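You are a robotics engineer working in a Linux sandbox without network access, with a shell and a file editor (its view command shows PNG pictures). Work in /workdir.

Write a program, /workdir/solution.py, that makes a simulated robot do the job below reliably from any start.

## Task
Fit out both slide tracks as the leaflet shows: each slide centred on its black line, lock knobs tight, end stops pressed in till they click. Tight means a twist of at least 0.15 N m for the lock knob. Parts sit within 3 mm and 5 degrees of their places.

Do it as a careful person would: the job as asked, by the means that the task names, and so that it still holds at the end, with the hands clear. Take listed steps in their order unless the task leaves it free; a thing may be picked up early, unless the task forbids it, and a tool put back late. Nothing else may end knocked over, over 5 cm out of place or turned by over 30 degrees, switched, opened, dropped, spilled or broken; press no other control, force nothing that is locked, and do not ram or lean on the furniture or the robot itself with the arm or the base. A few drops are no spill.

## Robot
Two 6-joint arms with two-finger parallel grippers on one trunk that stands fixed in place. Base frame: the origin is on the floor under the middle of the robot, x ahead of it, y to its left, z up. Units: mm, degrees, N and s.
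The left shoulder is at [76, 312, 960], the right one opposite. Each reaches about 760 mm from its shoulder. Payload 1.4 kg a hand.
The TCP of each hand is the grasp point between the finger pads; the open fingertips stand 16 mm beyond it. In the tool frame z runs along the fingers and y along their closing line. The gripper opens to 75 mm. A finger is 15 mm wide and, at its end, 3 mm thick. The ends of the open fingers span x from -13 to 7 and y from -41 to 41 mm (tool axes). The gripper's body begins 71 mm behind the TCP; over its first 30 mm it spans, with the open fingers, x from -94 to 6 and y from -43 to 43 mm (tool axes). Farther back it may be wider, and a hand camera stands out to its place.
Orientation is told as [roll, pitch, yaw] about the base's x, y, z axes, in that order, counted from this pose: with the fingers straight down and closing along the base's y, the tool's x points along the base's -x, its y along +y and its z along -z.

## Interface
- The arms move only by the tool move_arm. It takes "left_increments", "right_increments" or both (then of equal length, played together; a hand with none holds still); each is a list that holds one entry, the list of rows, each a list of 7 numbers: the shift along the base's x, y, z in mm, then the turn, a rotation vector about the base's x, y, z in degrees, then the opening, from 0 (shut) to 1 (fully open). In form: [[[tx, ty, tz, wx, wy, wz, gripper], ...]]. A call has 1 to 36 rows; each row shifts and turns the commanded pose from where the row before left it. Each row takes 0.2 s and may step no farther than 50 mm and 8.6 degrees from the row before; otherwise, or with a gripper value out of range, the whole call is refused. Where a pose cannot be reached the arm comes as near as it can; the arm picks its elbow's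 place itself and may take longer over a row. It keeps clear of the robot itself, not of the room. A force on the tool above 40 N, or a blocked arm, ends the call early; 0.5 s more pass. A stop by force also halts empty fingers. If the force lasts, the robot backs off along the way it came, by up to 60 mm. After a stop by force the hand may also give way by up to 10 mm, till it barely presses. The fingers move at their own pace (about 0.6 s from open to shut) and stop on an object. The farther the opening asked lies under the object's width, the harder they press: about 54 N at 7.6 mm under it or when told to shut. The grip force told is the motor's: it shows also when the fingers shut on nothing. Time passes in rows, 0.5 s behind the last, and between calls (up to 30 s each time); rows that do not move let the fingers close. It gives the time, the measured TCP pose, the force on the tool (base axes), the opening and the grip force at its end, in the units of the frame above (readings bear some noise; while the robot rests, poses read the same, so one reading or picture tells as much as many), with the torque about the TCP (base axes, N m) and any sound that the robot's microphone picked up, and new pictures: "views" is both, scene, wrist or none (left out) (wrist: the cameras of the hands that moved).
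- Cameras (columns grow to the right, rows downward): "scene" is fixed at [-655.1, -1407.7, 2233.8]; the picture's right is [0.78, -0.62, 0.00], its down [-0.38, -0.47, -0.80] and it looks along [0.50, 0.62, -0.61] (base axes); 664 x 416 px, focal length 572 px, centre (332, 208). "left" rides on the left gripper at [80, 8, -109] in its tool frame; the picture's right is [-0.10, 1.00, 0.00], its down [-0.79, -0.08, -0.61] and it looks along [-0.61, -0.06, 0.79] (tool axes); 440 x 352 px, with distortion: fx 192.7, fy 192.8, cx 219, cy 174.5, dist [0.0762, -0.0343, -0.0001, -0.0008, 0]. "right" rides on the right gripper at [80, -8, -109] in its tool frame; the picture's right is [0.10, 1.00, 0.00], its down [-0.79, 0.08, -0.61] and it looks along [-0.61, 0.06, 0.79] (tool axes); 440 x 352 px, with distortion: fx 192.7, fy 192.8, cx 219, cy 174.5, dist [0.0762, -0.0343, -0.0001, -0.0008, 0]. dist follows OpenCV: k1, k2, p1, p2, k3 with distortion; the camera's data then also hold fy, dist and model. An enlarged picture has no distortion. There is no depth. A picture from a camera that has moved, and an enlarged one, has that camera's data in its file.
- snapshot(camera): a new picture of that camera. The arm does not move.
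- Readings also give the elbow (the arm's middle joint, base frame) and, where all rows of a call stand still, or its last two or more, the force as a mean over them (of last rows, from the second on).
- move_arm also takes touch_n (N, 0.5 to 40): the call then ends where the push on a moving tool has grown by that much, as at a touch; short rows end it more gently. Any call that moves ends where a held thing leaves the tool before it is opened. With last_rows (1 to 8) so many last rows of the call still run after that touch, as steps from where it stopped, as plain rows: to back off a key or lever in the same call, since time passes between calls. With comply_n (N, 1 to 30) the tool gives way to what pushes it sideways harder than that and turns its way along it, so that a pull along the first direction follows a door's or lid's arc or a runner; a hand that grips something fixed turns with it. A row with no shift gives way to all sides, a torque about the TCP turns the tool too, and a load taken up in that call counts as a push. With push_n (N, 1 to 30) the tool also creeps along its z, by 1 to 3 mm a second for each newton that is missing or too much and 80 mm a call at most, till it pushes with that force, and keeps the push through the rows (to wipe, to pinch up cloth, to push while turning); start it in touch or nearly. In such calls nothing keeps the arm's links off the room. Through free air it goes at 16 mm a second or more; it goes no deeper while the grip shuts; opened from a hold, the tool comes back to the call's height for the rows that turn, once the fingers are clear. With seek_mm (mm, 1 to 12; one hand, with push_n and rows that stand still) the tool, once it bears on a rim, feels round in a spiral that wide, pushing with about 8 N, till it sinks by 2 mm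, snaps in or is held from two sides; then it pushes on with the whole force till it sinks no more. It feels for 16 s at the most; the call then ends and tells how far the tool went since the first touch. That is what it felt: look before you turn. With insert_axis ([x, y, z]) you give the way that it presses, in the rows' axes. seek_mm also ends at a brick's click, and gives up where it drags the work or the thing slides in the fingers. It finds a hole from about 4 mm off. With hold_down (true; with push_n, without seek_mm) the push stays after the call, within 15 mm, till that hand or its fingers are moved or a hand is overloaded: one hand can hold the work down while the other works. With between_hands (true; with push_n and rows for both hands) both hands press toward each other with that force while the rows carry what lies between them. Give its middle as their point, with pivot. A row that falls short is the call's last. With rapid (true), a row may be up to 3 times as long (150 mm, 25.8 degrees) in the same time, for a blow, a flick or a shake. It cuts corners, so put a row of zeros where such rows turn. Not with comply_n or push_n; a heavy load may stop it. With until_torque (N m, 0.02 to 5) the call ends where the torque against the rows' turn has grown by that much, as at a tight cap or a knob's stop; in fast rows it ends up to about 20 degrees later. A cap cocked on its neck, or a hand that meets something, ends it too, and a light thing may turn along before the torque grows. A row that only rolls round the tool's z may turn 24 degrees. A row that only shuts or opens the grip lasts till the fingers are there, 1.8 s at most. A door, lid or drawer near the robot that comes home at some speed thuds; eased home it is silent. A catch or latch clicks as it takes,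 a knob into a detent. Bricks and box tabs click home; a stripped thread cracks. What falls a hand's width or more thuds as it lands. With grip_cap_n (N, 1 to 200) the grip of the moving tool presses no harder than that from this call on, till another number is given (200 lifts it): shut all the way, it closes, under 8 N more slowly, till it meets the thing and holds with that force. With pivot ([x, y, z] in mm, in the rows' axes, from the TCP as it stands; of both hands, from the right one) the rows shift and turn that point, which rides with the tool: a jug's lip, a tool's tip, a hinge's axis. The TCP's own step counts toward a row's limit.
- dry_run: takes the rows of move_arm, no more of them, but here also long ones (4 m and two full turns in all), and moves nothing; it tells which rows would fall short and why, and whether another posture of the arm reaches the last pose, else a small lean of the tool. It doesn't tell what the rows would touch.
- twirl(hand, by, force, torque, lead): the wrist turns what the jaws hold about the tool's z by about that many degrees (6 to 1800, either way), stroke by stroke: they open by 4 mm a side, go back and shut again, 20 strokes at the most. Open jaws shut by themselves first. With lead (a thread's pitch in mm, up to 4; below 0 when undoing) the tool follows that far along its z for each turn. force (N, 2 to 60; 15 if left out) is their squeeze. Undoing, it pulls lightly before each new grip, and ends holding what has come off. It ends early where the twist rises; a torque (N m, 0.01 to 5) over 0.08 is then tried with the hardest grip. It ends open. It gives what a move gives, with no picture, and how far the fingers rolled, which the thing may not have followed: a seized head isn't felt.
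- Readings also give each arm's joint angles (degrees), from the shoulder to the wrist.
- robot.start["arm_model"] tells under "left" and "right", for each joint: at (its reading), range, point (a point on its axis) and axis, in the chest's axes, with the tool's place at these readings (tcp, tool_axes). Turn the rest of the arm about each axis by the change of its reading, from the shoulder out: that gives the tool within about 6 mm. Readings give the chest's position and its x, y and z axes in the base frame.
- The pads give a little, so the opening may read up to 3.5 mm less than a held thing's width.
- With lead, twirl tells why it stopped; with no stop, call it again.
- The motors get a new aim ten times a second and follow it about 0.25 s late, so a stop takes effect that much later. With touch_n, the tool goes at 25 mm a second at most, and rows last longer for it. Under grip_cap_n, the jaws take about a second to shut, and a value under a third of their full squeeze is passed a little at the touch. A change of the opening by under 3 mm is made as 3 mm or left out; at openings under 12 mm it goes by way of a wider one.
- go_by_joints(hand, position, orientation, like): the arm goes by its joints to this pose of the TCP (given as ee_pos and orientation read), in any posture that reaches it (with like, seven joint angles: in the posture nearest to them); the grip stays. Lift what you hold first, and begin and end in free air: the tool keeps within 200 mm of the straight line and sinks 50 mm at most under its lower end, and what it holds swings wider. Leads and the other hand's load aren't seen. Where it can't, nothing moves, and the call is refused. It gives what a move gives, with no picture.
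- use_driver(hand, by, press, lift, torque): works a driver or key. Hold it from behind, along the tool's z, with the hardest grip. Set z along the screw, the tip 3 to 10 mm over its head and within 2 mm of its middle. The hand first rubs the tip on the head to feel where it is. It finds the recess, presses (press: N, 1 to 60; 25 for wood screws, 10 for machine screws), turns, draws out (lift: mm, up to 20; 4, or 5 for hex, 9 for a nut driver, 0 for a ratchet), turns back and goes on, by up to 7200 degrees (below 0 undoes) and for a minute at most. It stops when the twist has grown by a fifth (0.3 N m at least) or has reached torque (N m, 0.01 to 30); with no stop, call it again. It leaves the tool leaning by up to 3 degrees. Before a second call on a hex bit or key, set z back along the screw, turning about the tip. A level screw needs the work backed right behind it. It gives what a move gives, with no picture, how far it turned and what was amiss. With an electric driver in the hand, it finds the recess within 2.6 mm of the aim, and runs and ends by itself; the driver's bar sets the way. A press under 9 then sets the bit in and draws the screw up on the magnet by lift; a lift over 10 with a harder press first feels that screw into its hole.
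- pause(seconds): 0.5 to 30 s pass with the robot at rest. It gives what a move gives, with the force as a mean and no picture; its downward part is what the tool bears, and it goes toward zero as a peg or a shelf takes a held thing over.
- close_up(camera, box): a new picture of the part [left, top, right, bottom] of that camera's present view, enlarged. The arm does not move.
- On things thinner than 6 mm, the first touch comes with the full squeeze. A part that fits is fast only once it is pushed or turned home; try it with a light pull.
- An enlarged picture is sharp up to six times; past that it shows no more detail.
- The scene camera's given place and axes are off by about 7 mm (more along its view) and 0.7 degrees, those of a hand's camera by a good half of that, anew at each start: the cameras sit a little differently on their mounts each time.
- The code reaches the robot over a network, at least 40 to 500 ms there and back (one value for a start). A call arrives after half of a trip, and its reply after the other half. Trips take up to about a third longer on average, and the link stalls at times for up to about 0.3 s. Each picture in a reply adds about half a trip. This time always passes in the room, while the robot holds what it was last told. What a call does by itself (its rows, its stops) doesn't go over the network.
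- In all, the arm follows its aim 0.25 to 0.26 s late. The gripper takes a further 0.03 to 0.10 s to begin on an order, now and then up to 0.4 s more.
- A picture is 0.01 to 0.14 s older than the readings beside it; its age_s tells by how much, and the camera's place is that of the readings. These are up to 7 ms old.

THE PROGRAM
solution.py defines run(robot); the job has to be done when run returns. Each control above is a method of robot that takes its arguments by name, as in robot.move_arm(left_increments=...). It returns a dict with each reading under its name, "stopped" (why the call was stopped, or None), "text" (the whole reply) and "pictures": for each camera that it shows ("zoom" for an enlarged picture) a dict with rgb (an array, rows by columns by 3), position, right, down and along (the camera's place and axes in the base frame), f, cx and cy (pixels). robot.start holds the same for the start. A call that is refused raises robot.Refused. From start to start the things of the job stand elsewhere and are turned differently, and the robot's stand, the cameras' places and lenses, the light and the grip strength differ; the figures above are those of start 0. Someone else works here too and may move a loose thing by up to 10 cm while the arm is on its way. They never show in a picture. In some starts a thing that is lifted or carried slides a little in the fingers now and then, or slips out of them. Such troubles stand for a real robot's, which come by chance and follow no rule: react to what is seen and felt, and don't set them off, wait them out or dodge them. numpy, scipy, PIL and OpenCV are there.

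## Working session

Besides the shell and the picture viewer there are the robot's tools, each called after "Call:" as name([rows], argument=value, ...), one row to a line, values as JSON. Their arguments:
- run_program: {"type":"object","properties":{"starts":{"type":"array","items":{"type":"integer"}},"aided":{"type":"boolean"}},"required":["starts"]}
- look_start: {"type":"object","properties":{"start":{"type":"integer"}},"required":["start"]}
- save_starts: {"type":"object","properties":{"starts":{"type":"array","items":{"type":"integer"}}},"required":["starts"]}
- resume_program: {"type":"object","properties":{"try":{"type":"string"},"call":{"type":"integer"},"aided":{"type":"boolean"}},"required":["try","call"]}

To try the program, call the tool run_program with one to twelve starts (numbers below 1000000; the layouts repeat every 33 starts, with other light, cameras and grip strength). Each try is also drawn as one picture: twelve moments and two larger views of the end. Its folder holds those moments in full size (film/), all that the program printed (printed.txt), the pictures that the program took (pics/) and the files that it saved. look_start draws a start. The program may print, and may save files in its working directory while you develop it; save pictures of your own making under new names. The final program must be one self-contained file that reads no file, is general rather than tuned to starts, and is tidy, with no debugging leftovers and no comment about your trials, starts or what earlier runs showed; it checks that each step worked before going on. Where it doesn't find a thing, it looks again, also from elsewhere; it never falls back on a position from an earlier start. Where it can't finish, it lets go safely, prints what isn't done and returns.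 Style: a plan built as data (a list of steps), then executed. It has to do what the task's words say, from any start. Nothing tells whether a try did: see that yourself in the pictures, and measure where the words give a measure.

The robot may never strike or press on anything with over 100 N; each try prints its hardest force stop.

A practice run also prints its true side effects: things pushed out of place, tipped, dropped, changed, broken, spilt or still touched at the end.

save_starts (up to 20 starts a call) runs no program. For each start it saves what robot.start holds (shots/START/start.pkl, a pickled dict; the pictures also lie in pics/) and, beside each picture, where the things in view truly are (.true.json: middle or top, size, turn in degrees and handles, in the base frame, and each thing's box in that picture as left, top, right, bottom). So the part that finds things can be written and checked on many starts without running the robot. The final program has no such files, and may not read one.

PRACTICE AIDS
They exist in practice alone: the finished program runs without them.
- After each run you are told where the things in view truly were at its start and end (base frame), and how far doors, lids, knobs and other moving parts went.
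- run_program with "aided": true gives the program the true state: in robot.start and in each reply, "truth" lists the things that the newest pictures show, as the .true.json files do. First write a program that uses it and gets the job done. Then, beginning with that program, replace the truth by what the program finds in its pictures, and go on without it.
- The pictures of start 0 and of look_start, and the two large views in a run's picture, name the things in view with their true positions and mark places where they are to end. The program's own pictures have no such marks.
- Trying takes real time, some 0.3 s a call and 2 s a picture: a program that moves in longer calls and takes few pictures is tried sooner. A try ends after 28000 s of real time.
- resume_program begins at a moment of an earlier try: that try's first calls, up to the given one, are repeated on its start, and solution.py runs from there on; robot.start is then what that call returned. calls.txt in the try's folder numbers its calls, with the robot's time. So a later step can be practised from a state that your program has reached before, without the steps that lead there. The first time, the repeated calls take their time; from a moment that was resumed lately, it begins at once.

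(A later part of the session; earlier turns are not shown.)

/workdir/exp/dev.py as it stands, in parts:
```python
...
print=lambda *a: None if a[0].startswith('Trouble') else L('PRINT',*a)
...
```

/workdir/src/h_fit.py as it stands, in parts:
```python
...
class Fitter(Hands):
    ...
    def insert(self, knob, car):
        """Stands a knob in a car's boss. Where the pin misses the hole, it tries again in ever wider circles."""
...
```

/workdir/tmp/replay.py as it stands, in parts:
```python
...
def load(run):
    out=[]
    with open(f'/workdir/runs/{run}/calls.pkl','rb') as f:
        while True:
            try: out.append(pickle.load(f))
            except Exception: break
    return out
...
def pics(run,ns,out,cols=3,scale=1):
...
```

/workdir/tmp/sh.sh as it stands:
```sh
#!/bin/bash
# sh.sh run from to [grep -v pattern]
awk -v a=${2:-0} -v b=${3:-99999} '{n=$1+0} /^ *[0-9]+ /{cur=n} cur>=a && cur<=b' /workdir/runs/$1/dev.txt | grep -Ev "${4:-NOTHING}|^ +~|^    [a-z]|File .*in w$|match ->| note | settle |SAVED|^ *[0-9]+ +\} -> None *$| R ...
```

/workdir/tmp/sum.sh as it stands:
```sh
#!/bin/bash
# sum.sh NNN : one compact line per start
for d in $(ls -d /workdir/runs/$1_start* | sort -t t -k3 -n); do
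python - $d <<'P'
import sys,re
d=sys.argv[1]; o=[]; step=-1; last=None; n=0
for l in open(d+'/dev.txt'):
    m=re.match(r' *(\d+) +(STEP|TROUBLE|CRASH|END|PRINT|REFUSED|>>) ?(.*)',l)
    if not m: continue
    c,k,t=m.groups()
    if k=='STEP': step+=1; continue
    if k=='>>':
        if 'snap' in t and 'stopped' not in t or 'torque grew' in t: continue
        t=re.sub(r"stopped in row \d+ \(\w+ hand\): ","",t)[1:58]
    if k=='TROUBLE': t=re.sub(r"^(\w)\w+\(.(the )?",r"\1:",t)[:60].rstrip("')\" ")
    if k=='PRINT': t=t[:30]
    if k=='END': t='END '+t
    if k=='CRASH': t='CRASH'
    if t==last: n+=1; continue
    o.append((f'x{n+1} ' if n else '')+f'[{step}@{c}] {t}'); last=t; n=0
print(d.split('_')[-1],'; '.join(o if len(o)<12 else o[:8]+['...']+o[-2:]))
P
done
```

Call:
run_program(starts=[42,46,77,82,85,101], aided=true)

```text
start 42: the program ran to its end; ended at 1332 s after 779 calls; force stops 0; side effects: none; picture: runs/042_start42/film.png
truly, at the start (base frame, mm): snap slide middle [314.0, -38.0, 752.0], turned -58.0 degrees; hinge car middle [332.0, 89.0, 762.0], turned -67.0 degrees; eye slide middle [521.0, -228.0, 760.0], turned 54.0 degrees; snap slide middle [460.0, -287.0, 752.0], turned -34.0 degrees; hinge car middle [599.0, -186.0, 762.0], turned -105.0 degrees; eye slide middle [434.0, -201.0, 760.0], turned 131.0 degrees; lock knob middle [537.0, 515.0, 752.0], turned 138.0 degrees; lock knob middle [467.0, 378.0, 752.0], turned 94.0 degrees; end stop middle [328.0, 334.0, 751.0], turned 33.0 degrees; end stop middle [353.0, 489.0, 751.0], turned 158.0 degrees; end stop middle [658.0, 354.0, 751.0], turned 175.0 degrees; end stop middle [447.0, 449.0, 751.0], turned -173.0 degrees
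truly, at the end (base frame, mm): snap slide middle [463.0, 175.0, 764.0], turned 90.0 degrees; hinge car middle [462.0, 99.0, 774.0], turned -90.0 degrees; eye slide middle [463.0, 25.0, 772.0], turned 90.0 degrees; snap slide middle [559.0, 174.0, 764.0], turned -90.0 degrees; hinge car middle [557.0, 101.0, 774.0], turned -90.0 degrees; eye slide middle [559.0, 25.0, 772.0], turned -90.0 degrees; lock knob middle [462.0, 80.0, 798.0], turned 113.0 degrees; lock knob middle [557.0, 82.0, 798.0], turned 142.0 degrees; end stop middle [462.0, 228.0, 764.0], turned 90.0 degrees; end stop middle [353.0, 489.0, 751.0], turned 158.0 degrees; end stop middle [558.0, 228.0, 764.0], turned 91.0 degrees; end stop middle [447.0, 449.0, 751.0], turned -173.0 degrees; slide track leaflet middle [747.0, 100.0, 873.0], turned -90.0 degrees; hood bow middle [490.0, -429.0, 836.0], turned 0.0 degrees; hood bow middle [490.0, -501.0, 836.0], turned 0.0 degrees; thumb nut middle [328.0, -650.0, 750.0], turned -90.0 degrees

start 46: the program ran to its end; ended at 1179 s after 830 calls; force stops 0; side effects: none; picture: runs/042_start46/film.png
truly, at the start (base frame, mm): snap slide middle [291.0, -5.0, 752.0], turned 14.0 degrees; hinge car middle [332.0, -221.0, 762.0], turned -123.0 degrees; eye slide middle [471.0, -340.0, 760.0], turned -123.0 degrees; snap slide middle [665.0, -312.0, 752.0], turned 87.0 degrees; hinge car middle [386.0, -349.0, 762.0], turned 165.0 degrees; eye slide middle [545.0, -225.0, 760.0], turned -113.0 degrees; lock knob middle [566.0, 309.0, 752.0], turned 84.0 degrees; end stop middle [276.0, 246.0, 751.0], turned 129.0 degrees; end stop middle [292.0, 378.0, 751.0], turned -108.0 degrees; end stop middle [369.0, 310.0, 751.0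], turned 106.0 degrees; end stop middle [380.0, 365.0, 751.0], turned -94.0 degrees; hood bow middle [440.0, -479.0, 836.0], turned 0.0 degrees; hood bow middle [440.0, -551.0, 836.0], turned 0.0 degrees; teak pad middle [440.0, -620.0, 750.0], turned -90.0 degrees; thumb nut middle [278.0, -700.0, 750.0], turned -90.0 degrees; teak pad middle [440.0, -688.0, 750.0], turned -90.0 degrees
truly, at the end (base frame, mm): snap slide middle [508.0, 126.0, 764.0], turned -90.0 degrees; hinge car middle [508.0, 51.0, 774.0], turned -90.0 degrees; eye slide middle [412.0, -25.0, 772.0], turned -90.0 degrees; snap slide middle [412.0, 126.0, 764.0], turned -89.0 degrees; hinge car middle [412.0, 49.0, 774.0], turned -90.0 degrees; eye slide middle [509.0, -25.0, 772.0], turned 90.0 degrees; lock knob middle [412.0, 30.0, 798.0], turned 113.0 degrees; lock knob middle [508.0, 32.0, 798.0], turned -158.0 degrees; end stop middle [412.0, 178.0, 764.0], turned 89.0 degrees; end stop middle [292.0, 378.0, 751.0], turned -108.0 degrees; end stop middle [508.0, 178.0, 764.0], turned -90.0 degrees; end stop middle [380.0, 365.0, 751.0], turned -94.0 degrees; hood bow middle [440.0, -479.0, 836.0], turned 0.0 degrees; slide track leaflet middle [682.0, 28.0, 873.0], turned -87.0 degrees; hood bow middle [440.0, -551.0, 836.0], turned 0.0 degrees; thumb nut middle [278.0, -700.0, 750.0], turned -90.0 degrees

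start 77: the program ran to its end; ended at 975 s after 690 calls; force stops 0; side effects: none; picture: runs/042_start77/film.png
truly, at the start (base frame, mm): snap slide middle [391.0, -408.0, 752.0], turned -165.0 degrees; hinge car middle [471.0, -276.0, 762.0], turned 67.0 degrees; eye slide middle [654.0, -315.0, 760.0], turned 47.0 degrees; snap slide middle [351.0, 11.0, 752.0], turned -99.0 degrees; hinge car middle [380.0, -330.0, 762.0], turned -121.0 degrees; eye slide middle [572.0, -446.0, 760.0], turned 96.0 degrees; lock knob middle [420.0, 281.0, 752.0], turned 72.0 degrees; lock knob middle [663.0, 247.0, 752.0], turned -7.0 degrees; end stop middle [396.0, 373.0, 751.0], turned 137.0 degrees; end stop middle [343.0, 384.0, 751.0], turned 83.0 degrees; end stop middle [529.0, 282.0, 751.0], turned 6.0 degrees; end stop middle [489.0, 367.0, 751.0], turned -64.0 degrees; slide track leaflet middle [735.0, -25.0, 873.0], turned -93.0 degrees
truly, at the end (base frame, mm): snap slide middle [558.0, 75.0, 764.0], turned 90.0 degrees; hinge car middle [558.0, 1.0, 774.0], turned -90.0 degrees; eye slide middle [463.0, -75.0, 772.0], turned -90.0 degrees; snap slide middle [463.0, 75.0, 764.0], turned 90.0 degrees; hinge car middle [462.0, 1.0, 774.0], turned -90.0 degrees; eye slide middle [558.0, -75.0, 772.0], turned 90.0 degrees; lock knob middle [462.0, -18.0, 798.0], turned 4.0 degrees; lock knob middle [557.0, -18.0, 798.0], turned 127.0 degrees; end stop middle [396.0, 373.0, 751.0], turned 137.0 degrees; end stop middle [343.0, 384.0, 751.0], turned 83.0 degrees; end stop middle [558.0, 128.0, 764.0], turned -89.0 degrees; end stop middle [462.0, 128.0, 764.0], turned -90.0 degrees; slide track leaflet middle [735.0, -25.0, 873.0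], turned -93.0 degrees; hood bow middle [490.0, -529.0, 836.0], turned 0.0 degrees; hood bow middle [490.0, -601.0, 836.0], turned 0.0 degrees; thumb nut middle [328.0, -750.0, 750.0], turned -90.0 degrees

start 82: the program ran to its end; ended at 1099 s after 668 calls; force stops 0; side effects: none; picture: runs/042_start82/film.png
truly, at the start (base frame, mm): snap slide middle [352.0, -293.0, 752.0], turned -14.0 degrees; hinge car middle [296.0, -498.0, 762.0], turned 97.0 degrees; eye slide middle [482.0, -419.0, 760.0], turned 10.0 degrees; snap slide middle [581.0, -411.0, 752.0], turned 94.0 degrees; hinge car middle [370.0, -189.0, 762.0], turned 95.0 degrees; eye slide middle [658.0, -446.0, 760.0], turned 163.0 degrees; lock knob middle [553.0, 268.0, 749.0], turned -119.0 degrees; lock knob middle [543.0, 147.0, 752.0], turned -49.0 degrees; end stop middle [344.0, 122.0, 751.0], turned -98.0 degrees; end stop middle [325.0, 281.0, 751.0], turned 106.0 degrees; end stop middle [653.0, 185.0, 751.0], turned -86.0 degrees; end stop middle [325.0, 201.0, 751.0], turned -142.0 degrees
truly, at the end (base frame, mm): snap slide middle [462.0, -25.0, 764.0], turned 90.0 degrees; hinge car middle [462.0, -99.0, 774.0], turned -91.0 degrees; eye slide middle [462.0, -176.0, 772.0], turned -90.0 degrees; snap slide middle [558.0, -24.0, 764.0], turned -89.0 degrees; hinge car middle [558.0, -107.0, 774.0], turned -89.0 degrees; eye slide middle [559.0, -175.0, 772.0], turned -90.0 degrees; lock knob middle [462.0, -118.0, 798.0], turned 97.0 degrees; lock knob middle [558.0, -126.0, 798.0], turned 161.0 degrees; end stop middle [462.0, 28.0, 764.0], turned -90.0 degrees; end stop middle [325.0, 281.0, 751.0], turned 106.0 degrees; end stop middle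 [558.0, 28.0, 764.0], turned 90.0 degrees; end stop middle [325.0, 201.0, 751.0], turned -142.0 degrees; slide track leaflet middle [726.0, -91.0, 873.0], turned -92.0 degrees; hood bow middle [490.0, -629.0, 836.0], turned 0.0 degrees; hood bow middle [490.0, -701.0, 836.0], turned 0.0 degrees

start 85: the program ran to its end; ended at 328 s after 276 calls; force stops 0; side effects: none; picture: runs/042_start85/film.png
truly, at the start (base frame, mm): snap slide middle [212.0, -576.0, 752.0], turned -127.0 degrees; hinge car middle [212.0, -335.0, 762.0], turned -80.0 degrees; eye slide middle [407.0, -501.0, 760.0], turned 159.0 degrees; snap slide middle [375.0, -660.0, 752.0], turned -33.0 degrees; hinge car middle [477.0, -612.0, 762.0], turned 76.0 degrees; eye slide middle [284.0, -503.0, 760.0], turned -137.0 degrees; lock knob middle [515.0, 202.0, 752.0], turned 42.0 degrees; lock knob middle [663.0, 29.0, 752.0], turned 65.0 degrees; end stop middle [272.0, 159.0, 751.0], turned -173.0 degrees; end stop middle [324.0, 146.0, 751.0], turned 164.0 degrees; end stop middle [382.0, 112.0, 751.0], turned -120.0 degrees; end stop middle [266.0, 99.0, 751.0], turned -62.0 degrees; slide track leaflet middle [631.0, -243.0, 873.0], turned -95.0 degrees; hood bow middle [390.0, -729.0, 836.0], turned 0.0 degrees
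truly, at the end (base frame, mm): snap slide middle [212.0, -576.0, 752.0], turned -127.0 degrees; hinge car middle [212.0, -335.0, 762.0], turned -80.0 degrees; eye slide middle [407.0, -501.0, 760.0], turned 159.0 degrees; snap slide middle [375.0, -660.0, 752.0], turned -33.0 degrees; hinge car middle [477.0, -612.0, 762.0], turned 76.0 degrees; eye slide middle [284.0, -503.0, 760.0], turned -137.0 degrees; lock knob middle [515.0, 202.0, 752.0], turned 42.0 degrees; lock knob middle [663.0, 29.0, 752.0], turned 65.0 degrees; end stop middle [272.0, 159.0, 751.0], turned -173.0 degrees; end stop middle [324.0, 146.0, 751.0], turned 164.0 degrees; end stop middle [382.0, 112.0, 751.0], turned -120.0 degrees; end stop middle [266.0, 99.0, 751.0], turned -62.0 degrees; slide track leaflet middle [631.0, -243.0, 873.0], turned -95.0 degrees

start 101: the program ran to its end; ended at 544 s after 384 calls; force stops 0; side effects: track stop0 on the floor; picture: runs/042_start101/film.png
truly, at the start (base frame, mm): snap slide middle [295.0, -349.0, 752.0], turned -1.0 degrees; hinge car middle [500.0, -208.0, 762.0], turned 19.0 degrees; eye slide middle [604.0, -188.0, 760.0], turned 155.0 degrees; snap slide middle [331.0, -90.0, 752.0], turned 22.0 degrees; hinge car middle [388.0, -203.0, 762.0], turned -4.0 degrees; eye slide middle [592.0, -305.0, 760.0], turned 133.0 degrees; lock knob middle [522.0, 537.0, 752.0], turned 65.0 degrees; lock knob middle [647.0, 374.0, 753.0], turned -172.0 degrees; end stop middle [378.0, 417.0, 751.0], turned 49.0 degrees; end stop middle [324.0, 488.0, 751.0], turned 128.0 degrees; end stop middle [437.0, 416.0, 751.0], turned 166.0 degrees; end stop middle [398.0, 485.0, 751.0], turned -101.0 degrees; hood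 bow middle [490.0, -429.0, 836.0], turned 0.0 degrees; hood bow middle [490.0, -501.0, 836.0], turned 0.0 degrees; thumb nut middle [328.0, -650.0, 750.0], turned -90.0 degrees; teak pad middle [490.0, -570.0, 750.0], turned -90.0 degrees
truly, at the end (base frame, mm): snap slide middle [396.0, -157.0, 752.0], turned 92.0 degrees; hinge car middle [500.0, -208.0, 762.0], turned 19.0 degrees; eye slide middle [604.0, -188.0, 760.0], turned 155.0 degrees; snap slide middle [558.0, 174.0, 764.0], turned -90.0 degrees; hinge car middle [388.0, -203.0, 762.0], turned -4.0 degrees; eye slide middle [592.0, -305.0, 760.0], turned 133.0 degrees; lock knob middle [522.0, 537.0, 752.0], turned 65.0 degrees; lock knob middle [647.0, 374.0, 753.0], turned -172.0 degrees; end stop middle [553.0, 407.0, 17.0], turned 117.0 degrees; end stop middle [324.0, 488.0, 751.0], turned 128.0 degrees; end stop middle [558.0, 228.0, 764.0], turned 90.0 degrees; end stop middle [462.0, 228.0, 764.0], turned -90.0 degrees; hood bow middle [490.0, -429.0, 836.0], turned 0.0 degrees; hood bow middle [490.0, -501.0, 836.0], turned 0.0 degrees; deck screw box middle [770.0, -360.0, 762.0], turned -90.0 degrees; teak pad middle [490.0, -570.0, 750.0], turned -90.0 degrees
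```

```bash
cd /workdir && bash tmp/sum.sh 042; W=160 bash tmp/sh.sh 042_start101 60 200 "^ *[0-9]+ +(dr|grip|drive|plan_|cheapest)" | head -90
```

```text
start42 [1@173] T:dropped on purpose; [1@175] R:end stop was not where it had been; [3@265] T:dropped on purpose; [3@268] R:snap slide was not where it had been; [5@399] T:dropped on purpose; [5@407] R:hinge car was not where it had been; x2 [8@618] R:green eye slide lies otherwise than it seemed to; [9@677] T:dropped on purpose; [9@693] R:lock knob was not where it had been; [10@779] Both slide tracks are fitted o; [10@779] END [real 1605]
start46 [1@100] T:dropped on purpose; [1@107] R:end stop was not where it had been; [3@223] T:dropped on purpose; [3@233] R:snap slide was not where it had been; [3@243] T:snap slide has slid in the fingers; [5@409] T:dropped on purpose; [5@416] R:hinge car was not where it had been; [7@572] R:red eye slide lies otherwise than it seemed to; ...; [10@830] Both slide tracks are fitted o; [10@830] END [real 1513]
start77 [3@193] T:dropped on purpose; [3@200] R:snap slide was not where it had been; [7@450] T:dropped on purpose; [7@456] R:red eye slide was not where it had been; [8@536] T:dropped on purpose; [8@542] R:green eye slide was not where it had been; [10@650] T:dropped on purpose; [10@656] R:lock knob was not where it had been; [10@690] Both slide tracks are fitted o; [10@690] END [real 1283]
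start82 [1@99] T:dropped on purpose; [1@102] R:end stop was not where it had been; [3@218] T:dropped on purpose; [3@228] R:snap slide was not where it had been; [5@338] T:dropped on purpose; [5@340] R:hinge car was not where it had been; [7@473] T:dropped on purpose; [7@475] R:red eye slide was not where it had been; ...; [10@668] Both slide tracks are fitted o; [10@668] END [real 1379]
start85 [0@23] T:right hand's camera does not find the board; x12 [0@276] CRASH; [0@276] END [real 328]
start101 [1@128] R:end stop was not where it had been; [2@175] 'heard': 'thud'}; [2@175] T:dropped on purpose; [2@251] R:end stop was not where it had been; [4@357] T:dropped on purpose; [4@384] END gave up
 60 identify right View [-200 -220 4] 0  
 61 identify right View [-52 -332 4] 0  
 62 identify right View [44 -424 4] 0  
 63 identify right View [-32 -500 4] 0  
 64 identify right View [40 -500 4] 0  
 64 calibrate left { 
 72 find_fingers -> True [-0.05 2.84 -3.1 -0.11 0.07 0.1]
 76 see_leaflet  3.99 [237.2 -45 -12][0 0 -0.9]
 78 see_leaflet  3.99 [237.2 -45 -12][0 0 -0.9]
 80 see_leaflet  3.99 [237.2 -45 -12][0 0 -0.9]
 82 see_leaflet  3.99 [237.2 -45 -12][0 0 -0.9]
 84 see_leaflet  3.99 [237.2 -45 -12][0 0 -0.9]
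 86 see_leaflet  3.99 [237.2 -45 -12][0 0 -0.9]
 88 see_leaflet  3.99 [237.2 -45 -12][0 0 -0.9]
 88 }  [0.31 0.57 1.16 0.26 -3.41 2.03 -1.65 -40.04 10.86 -0.05 -0.59 1.23 -0.1 -0.53 0.58 0.01 -0.13 0.15] deck [511 84.6 757.8][0 0 2.5]
 88 survey left 0 { 
 91 identify left View [128 280 4] 0  
 92 identify left View [-88 308 4] 0 -> <end stop [-73.5 317 -11.3][0 0 -14.3]> last 0.32/118 TRUTH d[-0.5 1 1.3] yaw 166.0 tilt 0
 93 identify left View [-108 376 4] 0 -> <end stop [-112.9 385.1 -10.3][0 0 79]> last 0.29/124 TRUTH d[-0.9 0.1 2.3] yaw -101.0 tilt 0
 94 identify left View [-140 308 4] 0  
 95 identify left View [36 316 4] 0  
 98 identify left View [128 276 4] 0 -> <lock knob [145 286.8 0.5][-45.6 80.2 46.5]> last 0.37/103 TRUTH d[0.9 0.8 -0.8] yaw -172.0 tilt 90
 99 identify left View [-128 -244 4] 0  
 100 identify left View [36 304 4] 0  
 101 identify left View [-20 -248 4] 0  
 102 identify left View [116 144 4] 0  
 103 identify left View [-104 28 4] 0  
 104 identify left View [-160 -152 4] 0  
 107 identify left View [-144 304 4] 0 -> <end stop [-132.4 318.4 -11.9][0 0 49.4]> last 0.38/113 TRUTH d[-0.4 1.4 0.7] yaw 49.0 tilt 0
 108 identify left View [-192 376 4] 0 -> <end stop [-186.6 389 -11.6][0 0 127.6]> last 0.28/141 TRUTH d[-0.6 1 1] yaw 128.0 tilt 0
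 109 identify left View [112 144 4] 0  
 110 identify left View [-108 -12 4] 0  
 111 identify left View [-108 32 4] 0  
 112 identify left View [112 36 4] 0  
 115 identify left View [8 424 4] 0 -> <lock knob [24.1 432.3 1.1][19.5 89 -19.3]> last 0.50/118 TRUTH d[-0.7 1.1 1.3] yaw 65.0 tilt 90
 115 survey left 0 { 
 115 survey right 0 { 
 115 STEP press an end stop into the lettered end of the port track 
 115 PLAN <end stop [-73.5 317 -11.3][0 0 -14.3]> left w 24 o 38 lean 15 > 15 to [48 128 7.4][0 0 -90] True 0.1s
 115 pick <end stop [-73.5 317 -11.3][0 0 -14.3]> Carry { 
 118 loc left False <end stop [-73.5 317 -11.3][0 0 -14.3]> last 0.01/104 TRUTH d[58.5 0 1.3] yaw 49.0 tilt 0
 122 identify left View [-204 364 4] 1  
 122 identify left View [-180 464 4] 1  
 122 identify left View [136 332 4] 1  
 122 identify left View [232 464 4] 1  
 122 identify left View [292 464 4] 1  
 122 identify left View [332 436 4] 1  
 122 survey left 1 [-73.5 317 0.3] { 
 128 identify left View [-28 336 4] 1 -> <end stop [-11.5 339.6 -11.5][0 0 167.1]> last 0.77/187 TRUTH d[-0.5 0.6 1.1] yaw 167.0 tilt 0
 128 survey left 2 [-73.5 317 0.3] { 
 128 survey right 1 [-73.5 317 0.3] { 
 128 survey right 2 [-73.5 317 0.3] { 
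 128 TROUBLE Replan('the end stop was not where it had been') 
 128 PLAN <end stop [-11.5 339.6 -11.5][0 0 167.1]> left w 24 o 38 lean 15 > 15 to [48 128 7.4][0 0 90] True 0.1s
 128 pick <end stop [-11.5 339.6 -11.5][0 0 167.1]> Carry { 
 131 loc left True <end stop [-11.8 338.3 -10.5][0 0 168]> last 0.74/179 TRUTH d[-0.8 -0.7 2.1] yaw 167.0 tilt 0
 136 see_load left otherwise=() -> True [3.5 -0.1 24.6][-119.6 -119 15.5] -> [-15.1 338.2 32.8][0.3 0.4 168.4] last 0.85/105 TRUTH d[-1.1 -0.8 2.4] yaw 169.0 ti
 139 see_load left View -> True [3.7 0 24.4][-119.2 -118.4 16.4] -> [50.2 129.8 35.9][0.4 0.2 90.4] last 0.85/105 TRUTH d[0.3 0.8 0.5] yaw 90.0 tilt 1
 139 straddle left [48 128 7.4][0 0 90] { 
 147 see_load left View -> True [4.3 0 23.7][-118.9 -118.2 16.8] -> [47.9 127.9 5.5][0.6 0.1 89.8] last 0.83/105 TRUTH d[0 0.8 0.1] yaw 90.0 tilt 1
 147 find_hole left [48 128 7.4][0 0 90] { 
 151 loc left True <end stop [45.8 128.3 2.4][0 0 90.9]> last 0.79/136 TRUTH d[-2.2 0.3 1] yaw 90.0 tilt 0
 155 loc left True <end stop [48 127.9 0.9][0 0 90.5]> last 0.77/166 TRUTH d[0 -0.1 -0.5] yaw 90.0 tilt 0
 155 press <end stop [48 127.9 0.9][0 0 90.5]> 48.00 128.00 { 
 159 loc left True <end stop [47.9 127.9 1.1][0 0 90.3]> last 0.81/167 TRUTH d[-0.1 -0.1 -0.3] yaw 90.0 tilt 0
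 162 >> {'heard': 'snap'}
 163 STEP press an end stop into the lettered end of the starboard track 
 163 PLAN <end stop [-132.4 318.4 -11.9][0 0 49.4]> left w 24 o 38 lean 0 > 0 to [-48 128 7.4][0 0 90] True 0.2s
 163 pick <end stop [-132.4 318.4 -11.9][0 0 49.4]> Carry { 
 166 loc left True <end stop [-133.2 316.8 -10.6][0 0 49.1]> last 0.82/174 TRUTH d[-1.2 -0.2 2] yaw 49.0 tilt 0
 172 see_load left otherwise=() -> True [0.2 -0.2 26.9][126.9 126.8 1.5] -> [-131.8 316 35.1][-1.2 -0.5 49.2] last 0.85/97 TRUTH d[-0.9 -1.8 0.7] yaw 49.0 tilt 
 173 DROP end stop [-87 197 77]
 175 >> {'heard': 'thud'}
 175 TROUBLE Trouble('dropped on purpose') 
 175 recover False { 
 177 identify left View [-76 132 4] 1  
 177 identify left View [-68 40 4] 1  
 177 identify left View [28 332 4] 1  
 177 identify left View [24 40 4] 1  
 177 identify left View [24 -32 4] 1  
 177 identify left View [132 464 4] 1  
 177 survey left 1 [-87 195.6 59.8] { 
 179 identify left View [-80 140 4] 1  
 179 identify left View [8 236 4] 1  
 179 identify left View [80 188 4] 1  
 179 identify left View [120 144 4] 1  
 179 identify left View [120 32 4] 1  
 179 identify left View [120 -64 4] 1  
 182 identify left View [-76 132 4] 1  
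 183 identify left View [20 112 4] 1  
```

```bash
cd /workdir && W=160 bash tmp/sh.sh 042_start85 70 280 "^ *[0-9]+ +(dr|grip|drive|plan_|cheapest)" | head -70
```

```text
 77 find_fingers -> False [0 0 0 0 0 0]
 82 find_fingers -> False [0 0 0 0 0 0]
 87 find_fingers -> False [0 0 0 0 0 0]
 92 find_fingers -> False [0 0 0 0 0 0]
 92 TROUBLE Trouble("the right hand's camera does not find the board") 
 92 recover False { 
 92 calibrate right { 
 100 find_fingers -> False [0 0 0 0 0 0]
 105 find_fingers -> False [0 0 0 0 0 0]
 110 find_fingers -> False [0 0 0 0 0 0]
 115 find_fingers -> False [0 0 0 0 0 0]
 115 TROUBLE Trouble("the right hand's camera does not find the board") 
 115 recover False { 
 115 calibrate right { 
 123 find_fingers -> False [0 0 0 0 0 0]
 128 find_fingers -> False [0 0 0 0 0 0]
 133 find_fingers -> False [0 0 0 0 0 0]
 138 find_fingers -> False [0 0 0 0 0 0]
 138 TROUBLE Trouble("the right hand's camera does not find the board") 
 138 recover False { 
 138 calibrate right { 
 146 find_fingers -> False [0 0 0 0 0 0]
 151 find_fingers -> False [0 0 0 0 0 0]
 156 find_fingers -> False [0 0 0 0 0 0]
 161 find_fingers -> False [0 0 0 0 0 0]
 161 TROUBLE Trouble("the right hand's camera does not find the board") 
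 161 recover False { 
 161 calibrate right { 
 169 find_fingers -> False [0 0 0 0 0 0]
 174 find_fingers -> False [0 0 0 0 0 0]
 179 find_fingers -> False [0 0 0 0 0 0]
 184 find_fingers -> False [0 0 0 0 0 0]
 184 TROUBLE Trouble("the right hand's camera does not find the board") 
 184 recover False { 
 184 calibrate right { 
 192 find_fingers -> False [0 0 0 0 0 0]
 197 find_fingers -> False [0 0 0 0 0 0]
 202 find_fingers -> False [0 0 0 0 0 0]
 207 find_fingers -> False [0 0 0 0 0 0]
 207 TROUBLE Trouble("the right hand's camera does not find the board") 
 207 recover False { 
 207 calibrate right { 
 215 find_fingers -> False [0 0 0 0 0 0]
 220 find_fingers -> False [0 0 0 0 0 0]
 225 find_fingers -> False [0 0 0 0 0 0]
 230 find_fingers -> False [0 0 0 0 0 0]
 230 TROUBLE Trouble("the right hand's camera does not find the board") 
 230 recover False { 
 230 calibrate right { 
 238 find_fingers -> False [0 0 0 0 0 0]
 243 find_fingers -> False [0 0 0 0 0 0]
 248 find_fingers -> False [0 0 0 0 0 0]
 253 find_fingers -> False [0 0 0 0 0 0]
 253 TROUBLE Trouble("the right hand's camera does not find the board") 
 253 recover False { 
 253 calibrate right { 
 261 find_fingers -> False [0 0 0 0 0 0]
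 266 find_fingers -> False [0 0 0 0 0 0]
 271 find_fingers -> False [0 0 0 0 0 0]
 276 find_fingers -> False [0 0 0 0 0 0]
 276 TROUBLE Trouble("the right hand's camera does not find the board") 
 276 recover False { 
 276 recover False { 
 276 CRASH Traceback (most recent call last):
 File "solution.py", line 2362, in run
 File "solution.py", line 2235, in run
 File "solution.py", line 2356, in attempt
 File "solution.py", line 2205, in attempt
 File "solution.py", line 2169, in park
 File "solution.py", line 1042, in give_way_to
```

```bash
cd /workdir && tail -22 runs/042_start85/dev.txt | cut -c1-150; sed -n 1,30p runs/042_start85/calls.txt | tr '\n' ';'; python - <<'EOF'
import sys; sys.path.insert(0,'/workdir/tmp')
from replay import *
c=load('042_start85'); ns=[n for n,name,kw,r in c[:46] if name=='close_up']; print(ns)
pics('042_start85',ns[:9],'/workdir/tmp/p.png',3,0.8)
EOF
cat src/c_models.py | sed -n 85,136p
```

```text
    self.give_way_to(None)
    ~~~~~~~~~~~~~~~~^^^^^^
  File "solution.py", line 1042, in give_way_to
    self.travel(self.busy, mirrored(self.busy, TUCKED))
    ~~~~~~~~~~~^^^^^^^^^^^^^^^^^^^^^^^^^^^^^^^^^^^^^^^^
  File "solution.py", line 1033, in travel
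    path = self.route(arm, goal, margin) or self.route(arm, goal, margin // 2)
           ~~~~~~~~~~^^^^^^^^^^^^^^^^^^^
  File "solution.py", line 990, in route
    terrain, gap = self.terrain(), arm.gap
                   ~~~~~~~~~~~~^^
  File "solution.py", line 964, in terrain
    return Terrain(self.fixtures() + [(ROBOT_DECK, self.deck)] + self.placed(without))
  File "solution.py", line 537, in __init__
    bodies = [apply(frame, solid.corners) for shape, frame in placed for solid in shape.solids]
              ~~~~~^^^^^^^^^^^^^^^^^^^^^^
  File "solution.py", line 58, in apply
    shift = frame[..., None, :3, 3] if points.ndim > 1 else frame[..., :3, 3]
            ~~~~~^^^^^^^^^^^^^^^^^^
TypeError: 'NoneType' object is not subscriptable

 276  END [real 328]
1 0.9 s go_by_joints;2 1.7 s go_by_joints;3 6.6 s move_arm;4 8.8 s move_arm;5 10.7 s move_arm;6 10.9 s close_up;7 12.6 s move_arm;8 12.7 s close_up;9 14.9 s move_arm;10 16.3 s move_arm;11 16.5 s close_up;12 18.1 s move_arm;13 18.2 s close_up;14 21.2 s move_arm;15 22.7 s move_arm;16 22.8 s close_up;17 24.6 s move_arm;18 24.8 s close_up;19 27.5 s move_arm;20 29.0 s move_arm;21 29.1 s close_up;22 30.8 s move_arm;23 30.9 s close_up;24 31.9 s go_by_joints;25 32.7 s go_by_joints;26 34.2 s move_arm;27 36.7 s move_arm;28 38.1 s move_arm;29 38.2 s close_up;30 39.9 s move_arm;[6, 8, 11, 13, 16, 18, 21, 23, 29, 31, 34, 36, 39, 41, 44]

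def finger_edges(gap):
    """The fingers' outline as the hand's own camera sees it."""
    lines = [((6, 3.1, 13), (6.1, 7, -9.5)), ((6.1, 8.5, -14.5), (6.4, 19, -40)), ((5.5, 0.9, 16), (5.8, 1.9, 16))]
    if gap > 5:
        lines += [((3, 0.1, 15.7), (-4.6, -0.15, 14.8)), ((-10.2, -0.1, 10.9), (-35.3, 1.05, -18.3))]
    return Shape([plain(box(-91, -90, 0, 1, -91, -90))],
                 [stroke(*(np.add(ends, Y * gap / 2) * [1, s, 1]), X) for ends in lines for s in SIDES], spacing=0.9)


FINGERS = {side: finger_shape(side) for side in SIDES}
PALM = Shape([plain(box(-94, 11, -48, 48, -101, -70)), plain(cylinder(-44, 0, 32, -170, -101))])
TIP_POINTS = np.array([(x, y, z) for z, back, thick in ((16, -6, 2.7), (9, -12, 3.9), (2, -18, 5.1), (-5, -24, 6.3))
                       for x in np.linspace(back, 6, 5) for y in (0, thick)])
PAD_POINTS = np.array([(x, 0, z) for z in range(17, -30, -3) for x in np.linspace(0.85 * z - 22, 8, 12)])
FINGER_POINTS = np.array([(x, y, z)
                          for z, back, thick in ((-16, -33, 9), (-30, -45, 15), (-45, -58, 21), (-60, -94, 28))
                          for x in np.linspace(back + 3, 3, 3 - z // 15) for y in (5, thick - 3)])
PALM_POINTS = np.array(list(itertools.product(np.linspace(-94, 6, 7), np.linspace(-43, 43, 6), (-71, -101))))
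BOOM_POINTS = np.linspace((0, 0, -125), (70, 0, -122), 6)
CAMERA_POINTS = np.array([(88, 8, -119), (88, -8, -119)])


def gripper(gap):
    return [(FINGERS[s], pose(Y * s * gap / 2)) for s in SIDES] + [(PALM, pose())]


class Terrain:
    """The height of everything on the bench, on a grid."""

    CELL, CORNER, SIZE = 2.0, np.array([-640.0, -900.0]), np.array([560, 820])

    def __init__(self, placed):
        self.maps = {0: np.full(self.SIZE, BENCH, np.float32)}
        bodies = [apply(frame, solid.corners) for shape, frame in placed for solid in shape.solids]
        for corners in sorted(bodies, key=lambda corners: corners[:, 2].max()):
            cells = ((corners[:, :2] - self.CORNER) / self.CELL * 16)[:, ::-1].astype(np.int32)
            footprint = cv2.convexHull(np.ascontiguousarray(cells))
            cv2.fillConvexPoly(self.maps[0], footprint, float(corners[:, 2].max()), shift=4)

    def height(self, points, radius=0):
        """The greatest height within the radius of each point."""
        if radius not in self.maps:
            size = 2 * int(radius / self.CELL) + 1
            kernel = cv2.getStructuringElement(cv2.MORPH_ELLIPSE if radius < 20 else cv2.MORPH_RECT, (size, size))
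            self.maps[radius] = cv2.dilate(self.maps[0], kernel)
        cells = np.clip(((points[..., :2] - self.CORNER) / self.CELL + 0.5).astype(int), 0, self.SIZE - 1)
        return self.maps[radius][cells[..., 0], cells[..., 1]]

    def headroom(self, points, radius, margin=0):
        """How far balls of that radius (last but one axis) could sink, keeping a margin to the sides."""
        return (points[..., 2] - radius - self.height(points, radius + margin)).min(-1)
```

View /workdir/tmp/p.png

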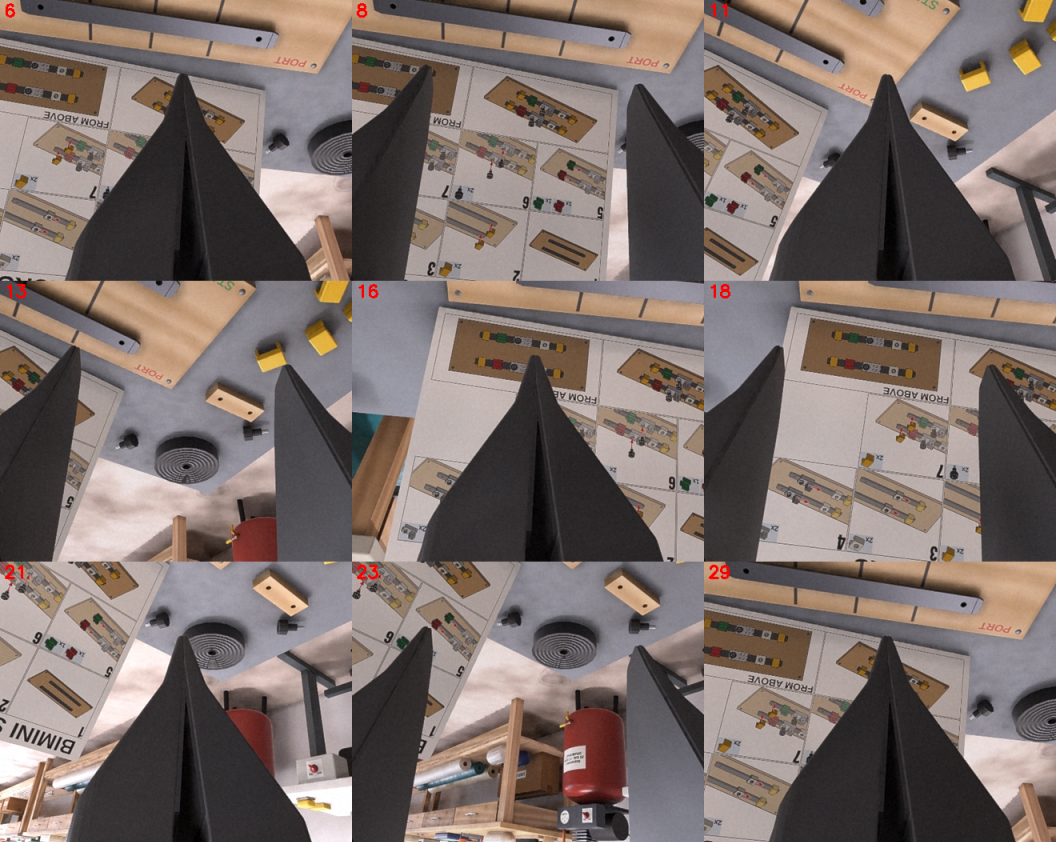

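```bash
cd /workdir && cat src/b_vision.py
```

```text
# ---------------------------------------------------------------- shapes and their edges

class Solid:
    """A convex body: its bounding planes and its edges (start, end, two face normals, rounding, outline side)."""

    def __init__(self, corners, edges=(), rounding=0.0):
        self.corners = np.asarray(corners, float)
        self.planes = np.unique(ConvexHull(self.corners).equations.round(5), axis=0)
        self.edges = edges
        self.rounding = rounding


def prism(outline, z0, z1, rounding=0.0):
    """An upright prism over a counter-clockwise outline."""
    low = np.array([[x, y, z0] for x, y in outline], float)
    high = low + Z * (z1 - z0)
    out = [unit(np.cross(low[(i + 1) % len(low)] - low[i], Z)) for i in range(len(low))]
    edges = []
    for i in range(len(low)):
        j = (i + 1) % len(low)
        edges += [(low[i], low[j], out[i], -Z, rounding, 0), (high[i], high[j], out[i], Z, rounding, 0),
                  (low[j], high[j], out[i], out[j], rounding, 0)]
    return Solid(np.vstack([low, high]), edges, rounding)


def box(x0, x1, y0, y1, z0, z1, rounding=0.0):
    (x0, x1), (y0, y1) = sorted((x0, x1)), sorted((y0, y1))
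    return prism([(x0, y0), (x1, y0), (x1, y1), (x0, y1)], z0, z1, rounding)


def ring(centre, radius, a=X, b=Y, count=16):
    angles = np.linspace(0, 2 * np.pi, count, endpoint=False)[:, None]
    return np.asarray(centre, float) + radius / math.cos(math.pi / count) * (np.cos(angles) * a + np.sin(angles) * b)


def stroke(start, end, normal=Z):
    return np.asarray(start, float), np.asarray(end, float), normal, normal, 0.0, 0


def drawn(loop, normal):
    """The edges of a closed line on a flat face."""
    return [stroke(a, b, normal) for a, b in zip(loop, np.roll(loop, -1, axis=0))]


def cylinder(x, y, radius, z0, z1):
    low, high = np.array([x, y, z0], float), np.array([x, y, z1], float)
    count = 16 if radius < 6 else 28
    edges = drawn(ring(low, radius, count=count), -Z) + drawn(ring(high, radius, count=count), Z)
    edges += [(low, high, X, X, radius, side) for side in (1, -1)]
    return Solid(np.vstack([ring(low, 0.98 * radius), ring(high, 0.98 * radius)]), edges)


def plain(solid):
    """The solid without edges: it only hides what is behind it."""
    return Solid(solid.corners)


class Shape:
    """A union of solids, with points strung along its edges. The true edges may stray from them by the roughness."""

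    def __init__(self, solids, lines=(), spacing=1.5, roughness=0.0):
        self.solids, self.roughness = solids, roughness
        self.corners = np.vstack([solid.corners for solid in solids])
        self.middle = (self.corners.min(0) + self.corners.max(0)) / 2
        self.planes = np.vstack([solid.planes for solid in solids])
        self.first_plane = np.cumsum([0] + [len(solid.planes) for solid in solids[:-1]])
        self.slack = np.concatenate([np.full(len(s.planes), 0.15 + 0.4 * s.rounding) for s in solids])
        edges = [edge for solid in solids for edge in solid.edges] + list(lines)
        if edges:
            self.string_points(edges, spacing)

    def string_points(self, edges, spacing):
        start, end, first, second, rounding, side = (np.array(column, float) for column in zip(*edges))
        counts = np.maximum(1, norm(end - start, axis=1) // spacing).astype(int)
        edge = np.repeat(np.arange(len(counts)), counts)
        share = np.concatenate([(np.arange(count) + 0.5) / count for count in counts])
        points = start[edge] + share[:, None] * (end - start)[edge]
        across, outward = 0.4 * (first - second)[edge], 0.4 * (first + second)[edge]
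        sharp = norm(across, axis=1) > 0.01
        flanked = self.contains(points + across) | self.contains(points - across)
        seam = sharp & flanked & ~self.contains(points + outward)
        edge, self.points = edge[~seam], points[~seam]
        self.tangents = ((end - start) / norm(end - start, axis=1)[:, None])[edge]
        self.first, self.second, self.rounding, self.side = first[edge], second[edge], rounding[edge], side[edge]

    def contains(self, points):
        height = points @ self.planes[:, :3].T + self.planes[:, 3]
        return np.maximum.reduceat(height, self.first_plane, axis=1).min(1) < 0

    def hides(self, points, eye):
        """Which points the shape covers as seen from the eye (all in the shape's axes)."""
        here = points @ self.planes[:, :3].T + self.planes[:, 3] + self.slack
        rise = self.planes[:, :3] @ eye + self.planes[:, 3] + self.slack - here
        crossing = -here / np.where(np.abs(rise) < 1e-9, 1e-9, rise)
        enter = np.maximum.reduceat(np.where(rise < 0, crossing, 0.0), self.first_plane, axis=1)
        leave = np.minimum.reduceat(np.where(rise >= 0, crossing, 1.0), self.first_plane, axis=1)
        return (np.maximum(enter, 0) < np.minimum(leave, 1)).any(1)

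    def seen_from(self, eye):
        """The visible edge points, moved onto the rounded outline, and their directions."""
        ray = self.points - eye
        outward = self.first + self.second
        aside = np.cross(self.tangents, ray)
        aside /= norm(aside, axis=1)[:, None] + 1e-9
        round_side = self.side != 0
        aside *= np.where(round_side, self.side, np.sign((aside * outward).sum(1)))[:, None]
        on_outline = round_side | ((self.first * ray).sum(1) * (self.second * ray).sum(1) < 0)
        bulge = np.where(on_outline[:, None], aside, outward / math.sqrt(2)) - outward * ~round_side[:, None]
        points = self.points + self.rounding[:, None] * bulge
        visible = ~self.hides(points, eye)
        return points[visible], self.tangents[visible]


# ---------------------------------------------------------------- pictures, and fitting shapes to them

FULL_PICTURE = (0, 0, 440, 352)


class View:
    """An undistorted picture. Covers are (shape, pose in the camera) pairs that may stand in front of things."""

    BINS = 8

    def __init__(self, picture, covers=()):
        self.rgb = np.ascontiguousarray(picture["rgb"], np.uint8)
        self.f = float(picture["f"])
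        self.centre = np.array([picture["cx"], picture["cy"]], float) - 0.5
        self.size = np.array(self.rgb.shape[1::-1])
        self.covers = list(covers)
        smooth = cv2.GaussianBlur(np.sqrt(self.rgb.astype(np.float32) + 12) * 22, (0, 0), 0.8)
        self.gx = cv2.Scharr(smooth, cv2.CV_32F, 1, 0) / 32
        self.gy = cv2.Scharr(smooth, cv2.CV_32F, 0, 1) / 32
        self.slope = np.sqrt((self.gx ** 2 + self.gy ** 2).sum(2))
        self.grain = max(0.5, float(np.percentile(self.slope, 30)) * 1.15)
        self.responses = {}

    def project(self, points):
        return points[..., :2] / np.maximum(points[..., 2:], 1.0) * self.f + self.centre

    def ray(self, pixel):
        return np.append((np.asarray(pixel) - self.centre) / self.f, 1.0)

    def shows(self, points, covers=()):
        """Which points (camera axes) are in the picture and not covered."""
        pixels = self.project(points)
        shown = (points[:, 2] > 15) & (pixels > 2).all(1) & (pixels < self.size - 3).all(1)
        for shape, frame in self.covers + list(covers):
            back = inv(frame)
            shown[shown] = ~shape.hides(apply(back, points[shown]), back[:3, 3])
        return shown

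    def silhouette(self, placed):
        """A mask of the pixels that these (shape, pose in the camera) pairs fill."""
        mask = np.zeros(self.rgb.shape[:2], np.uint8)
        for shape, frame in placed:
            for solid in shape.solids:
                corners = apply(frame, solid.corners)
                if corners[:, 2].max() > 15:
                    cv2.fillConvexPoly(mask, cv2.convexHull(self.project(corners).round().astype(np.int32)), 1)
        return mask

    def shows_all_round(self, points, radius):
        """Which points (camera axes) have all that lies within the radius in the picture, beside the gripper."""
        room = cv2.distanceTransform(np.pad(1 - self.silhouette(self.covers), 1), cv2.DIST_L2, 3)
        u, v = np.clip(self.project(points) + 1, 0, self.size + 1).astype(int).T
        return room[v, u] * np.maximum(points[:, 2], 0) ** 1.5 > radius * self.f * np.sqrt(norm(points, axis=1))

    def outline(self, shape, frame, covers=()):
        """The visible edge points of a shape at this pose in the camera: in its axes, as pixels, and their normals."""
        points, tangents = shape.seen_from(inv(frame)[:3, 3])
        placed = apply(frame, points)
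        pixels = self.project(placed)
        along = self.project(placed + 0.1 * tangents @ frame[:3, :3].T) - pixels
        length = norm(along, axis=1)
        keep = self.shows(placed, covers) & (length * placed[:, 2] > 0.025 * self.f)
        return points[keep], pixels[keep], along[keep, ::-1] * [1, -1] / length[keep, None]

    def edges_near(self, pixels, normals, reach):
        """Offsets along each normal at which the picture has an edge of that direction, and their clearness."""
        steps = np.arange(-reach - 1, reach + 2, dtype=np.float32)
        grid = (pixels[:, None] + steps[None, :, None] * normals[:, None]).astype(np.float32)
        gx, gy = (cv2.remap(g, grid, None, cv2.INTER_CUBIC) for g in (self.gx, self.gy))
        nx, ny = normals[:, None, None, 0], normals[:, None, None, 1]
        across = norm(gx * nx + gy * ny, axis=2)
        along = norm(gx * ny - gy * nx, axis=2)[:, 1:-1]
        before, here, after = across[:, :-2], across[:, 1:-1], across[:, 2:]
        peak = (here > before) & (here >= after) & (here > 2.2 * along)
        offsets = steps[1:-1] + 0.5 * (after - before) / np.maximum(2 * here - before - after, 1e-6) * peak
        return offsets, peak * np.clip((here / self.grain - 2) / 4, 0, 1)

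    def response(self, shrink):
        """For each edge direction, a shrunken map of how near a clear edge of that direction is."""
        if shrink not in self.responses:
            maps = []
            for angle in np.arange(self.BINS) * np.pi / self.BINS:
                across = norm(self.gx * math.cos(angle) + self.gy * math.sin(angle), axis=2)
                along = norm(self.gy * math.cos(angle) - self.gx * math.sin(angle), axis=2)
                clear = np.clip(((across - 1.7 * along) / self.grain - 1.5) / 5, 0, 1).astype(np.float32)
                clear = cv2.dilate(clear, np.ones((shrink | 1, shrink | 1), np.uint8))
                maps.append(cv2.GaussianBlur(clear, (0, 0), 0.6 * shrink)[::shrink, ::shrink])
            maps = np.array(maps)
            self.responses[shrink] = maps - 0.6 * maps.mean(0)
        return self.responses[shrink]

    def best_swing(self, shape, frame, reach, covers=(), shrink=3):
        """The swing about the camera, of up to reach pixels, that brings a shape onto most edges; and its score."""
        _, pixels, normals = self.outline(shape, frame, covers)
        count = len(pixels)
        if count < 12:
            return pose(), 0.0
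        pixels, normals = pixels[::1 + count // 220], normals[::1 + count // 220]
        maps, reach = self.response(shrink), int(reach / shrink) + 1
        rows, columns = maps.shape[1:]
        bins = np.round(np.arctan2(normals[:, 1], normals[:, 0]) * self.BINS / np.pi).astype(int) % self.BINS
        total = np.zeros((2 * reach + 1, 2 * reach + 1), np.float32)
        for (u, v), k in zip((np.round(pixels / shrink).astype(int) - reach).tolist(), bins.tolist()):
            u0, v0, u1, v1 = max(u, 0), max(v, 0), min(u + 2 * reach + 1, columns), min(v + 2 * reach + 1, rows)
            total[v0 - v:v1 - v, u0 - u:u1 - u] += maps[k, v0:v1, u0:u1]
        shift = (np.array(np.unravel_index(total.argmax(), total.shape))[::-1] - reach) * shrink
        middle = pixels.mean(0)
        swing = turn_between(self.ray(middle), self.ray(middle + shift))
        return pose(rotation=swing), float(total.max()) / len(pixels) * count ** 0.3

    def colour_share(self, mask, colour):
        """The share of the masked pixels that have this colour."""
        hue, saturation, value = cv2.cvtColor(self.rgb, cv2.COLOR_RGB2HSV)[mask > 0].astype(float).T
        if not len(hue):
            return 0.0
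        if colour == "black":
            shade = value / np.percentile(self.rgb.max(2), 65)
            return float(np.mean((shade < 0.8) & (shade * saturation < 55)))
        if colour == "pale":
            return float(np.mean((saturation < 100) & (value > 0.3 * np.median(self.rgb.max(2)))))
        middle, width, least = {"yellow": (25, 8, 105), "red": (178, 10, 105), "green": (70, 22, 80)}[colour]
        return float(np.mean((np.abs((hue - middle + 90) % 180 - 90) <= width) & (saturation > least)))


@dataclass
class Fit:
    frame: np.ndarray
    score: float = 0.0
    count: int = 0
    information: np.ndarray = field(default_factory=lambda: np.zeros((6, 6)))

    @property
    def merit(self):
        return (self.score - 0.3) * self.count ** 0.4


def spread(shift, angle, axes=np.eye(3)):
    """The covariance of a pose with these standard errors along and about the given axes."""
    both = np.kron(np.eye(2), axes)
    return both @ np.diag(np.concatenate([np.broadcast_to(shift, 3), np.broadcast_to(angle, 3)]) ** 2.0) @ both.T


def carried(frame, covariance):
    """A pose's covariance in a frame's own axes, told in the outer ones."""
    adjoint = np.kron(np.eye(2), frame[:3, :3])
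    adjoint[:3, 3:] = np.radians(np.cross(frame[:3, 3], frame[:3, :3].T).T)
    return adjoint @ covariance @ adjoint.T


def fit_shape(views, shape, frame, covariance, reaches=(8, 5, 3, 2), anchor=None, covers=()):
    """Refines a shape's pose in the camera so that its edges lie on those of the pictures (all from one place).

    The covariance, in the shape's axes, ties the pose to the anchor. The score is the share of the outline that
    found an edge.
    """
    anchor, prior = frame if anchor is None else anchor, inv(covariance)
    slack = max(1.5, shape.roughness * views[0].f / max(frame[2, 3], 40))
    for reach in np.maximum(reaches, round(slack + 0.4)):
        found = []
        for view in views:
            points, pixels, normals = view.outline(shape, frame, covers)
            if len(points):
                offsets, clearness = view.edges_near(pixels, normals, reach)
                targets = offsets + ((pixels - view.centre) * normals).sum(1)[:, None]
                found.append((points, normals * view.f, targets, clearness))
        if sum(len(item[0]) for item in found) < 12:
            return Fit(frame)
        points, normals, targets, clearness = (np.concatenate(column) for column in zip(*found))
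        rows = np.arange(len(points))
        for width in np.geomspace(0.8 * reach, max(slack / 2.1, 0.25 * reach), 5):
            placed = apply(frame, points)
            reading = (placed[:, :2] * normals).sum(1) / placed[:, 2]
            misses = targets - reading[:, None]
            weights = clearness / (1 + (misses / width) ** 2) ** 2
            pick = weights.argmax(1)
            miss, weight = misses[rows, pick], weights[rows, pick] / (2 * width) ** 2
            slope = (np.column_stack([normals, -reading]) / placed[:, 2:]) @ frame[:3, :3]
            jacobian = np.hstack([slope, np.radians(np.cross(points, slope))])
            information = (jacobian.T * weight) @ jacobian
            pull = (jacobian.T * weight) @ miss + prior @ offset(frame, anchor)
            frame = nudged(frame, np.linalg.solve(information + prior, pull))
    score = np.minimum(2 * clearness[rows, pick], 1) * (np.abs(miss) < slack)
    return Fit(frame, float(score.mean()), len(points), information)
```

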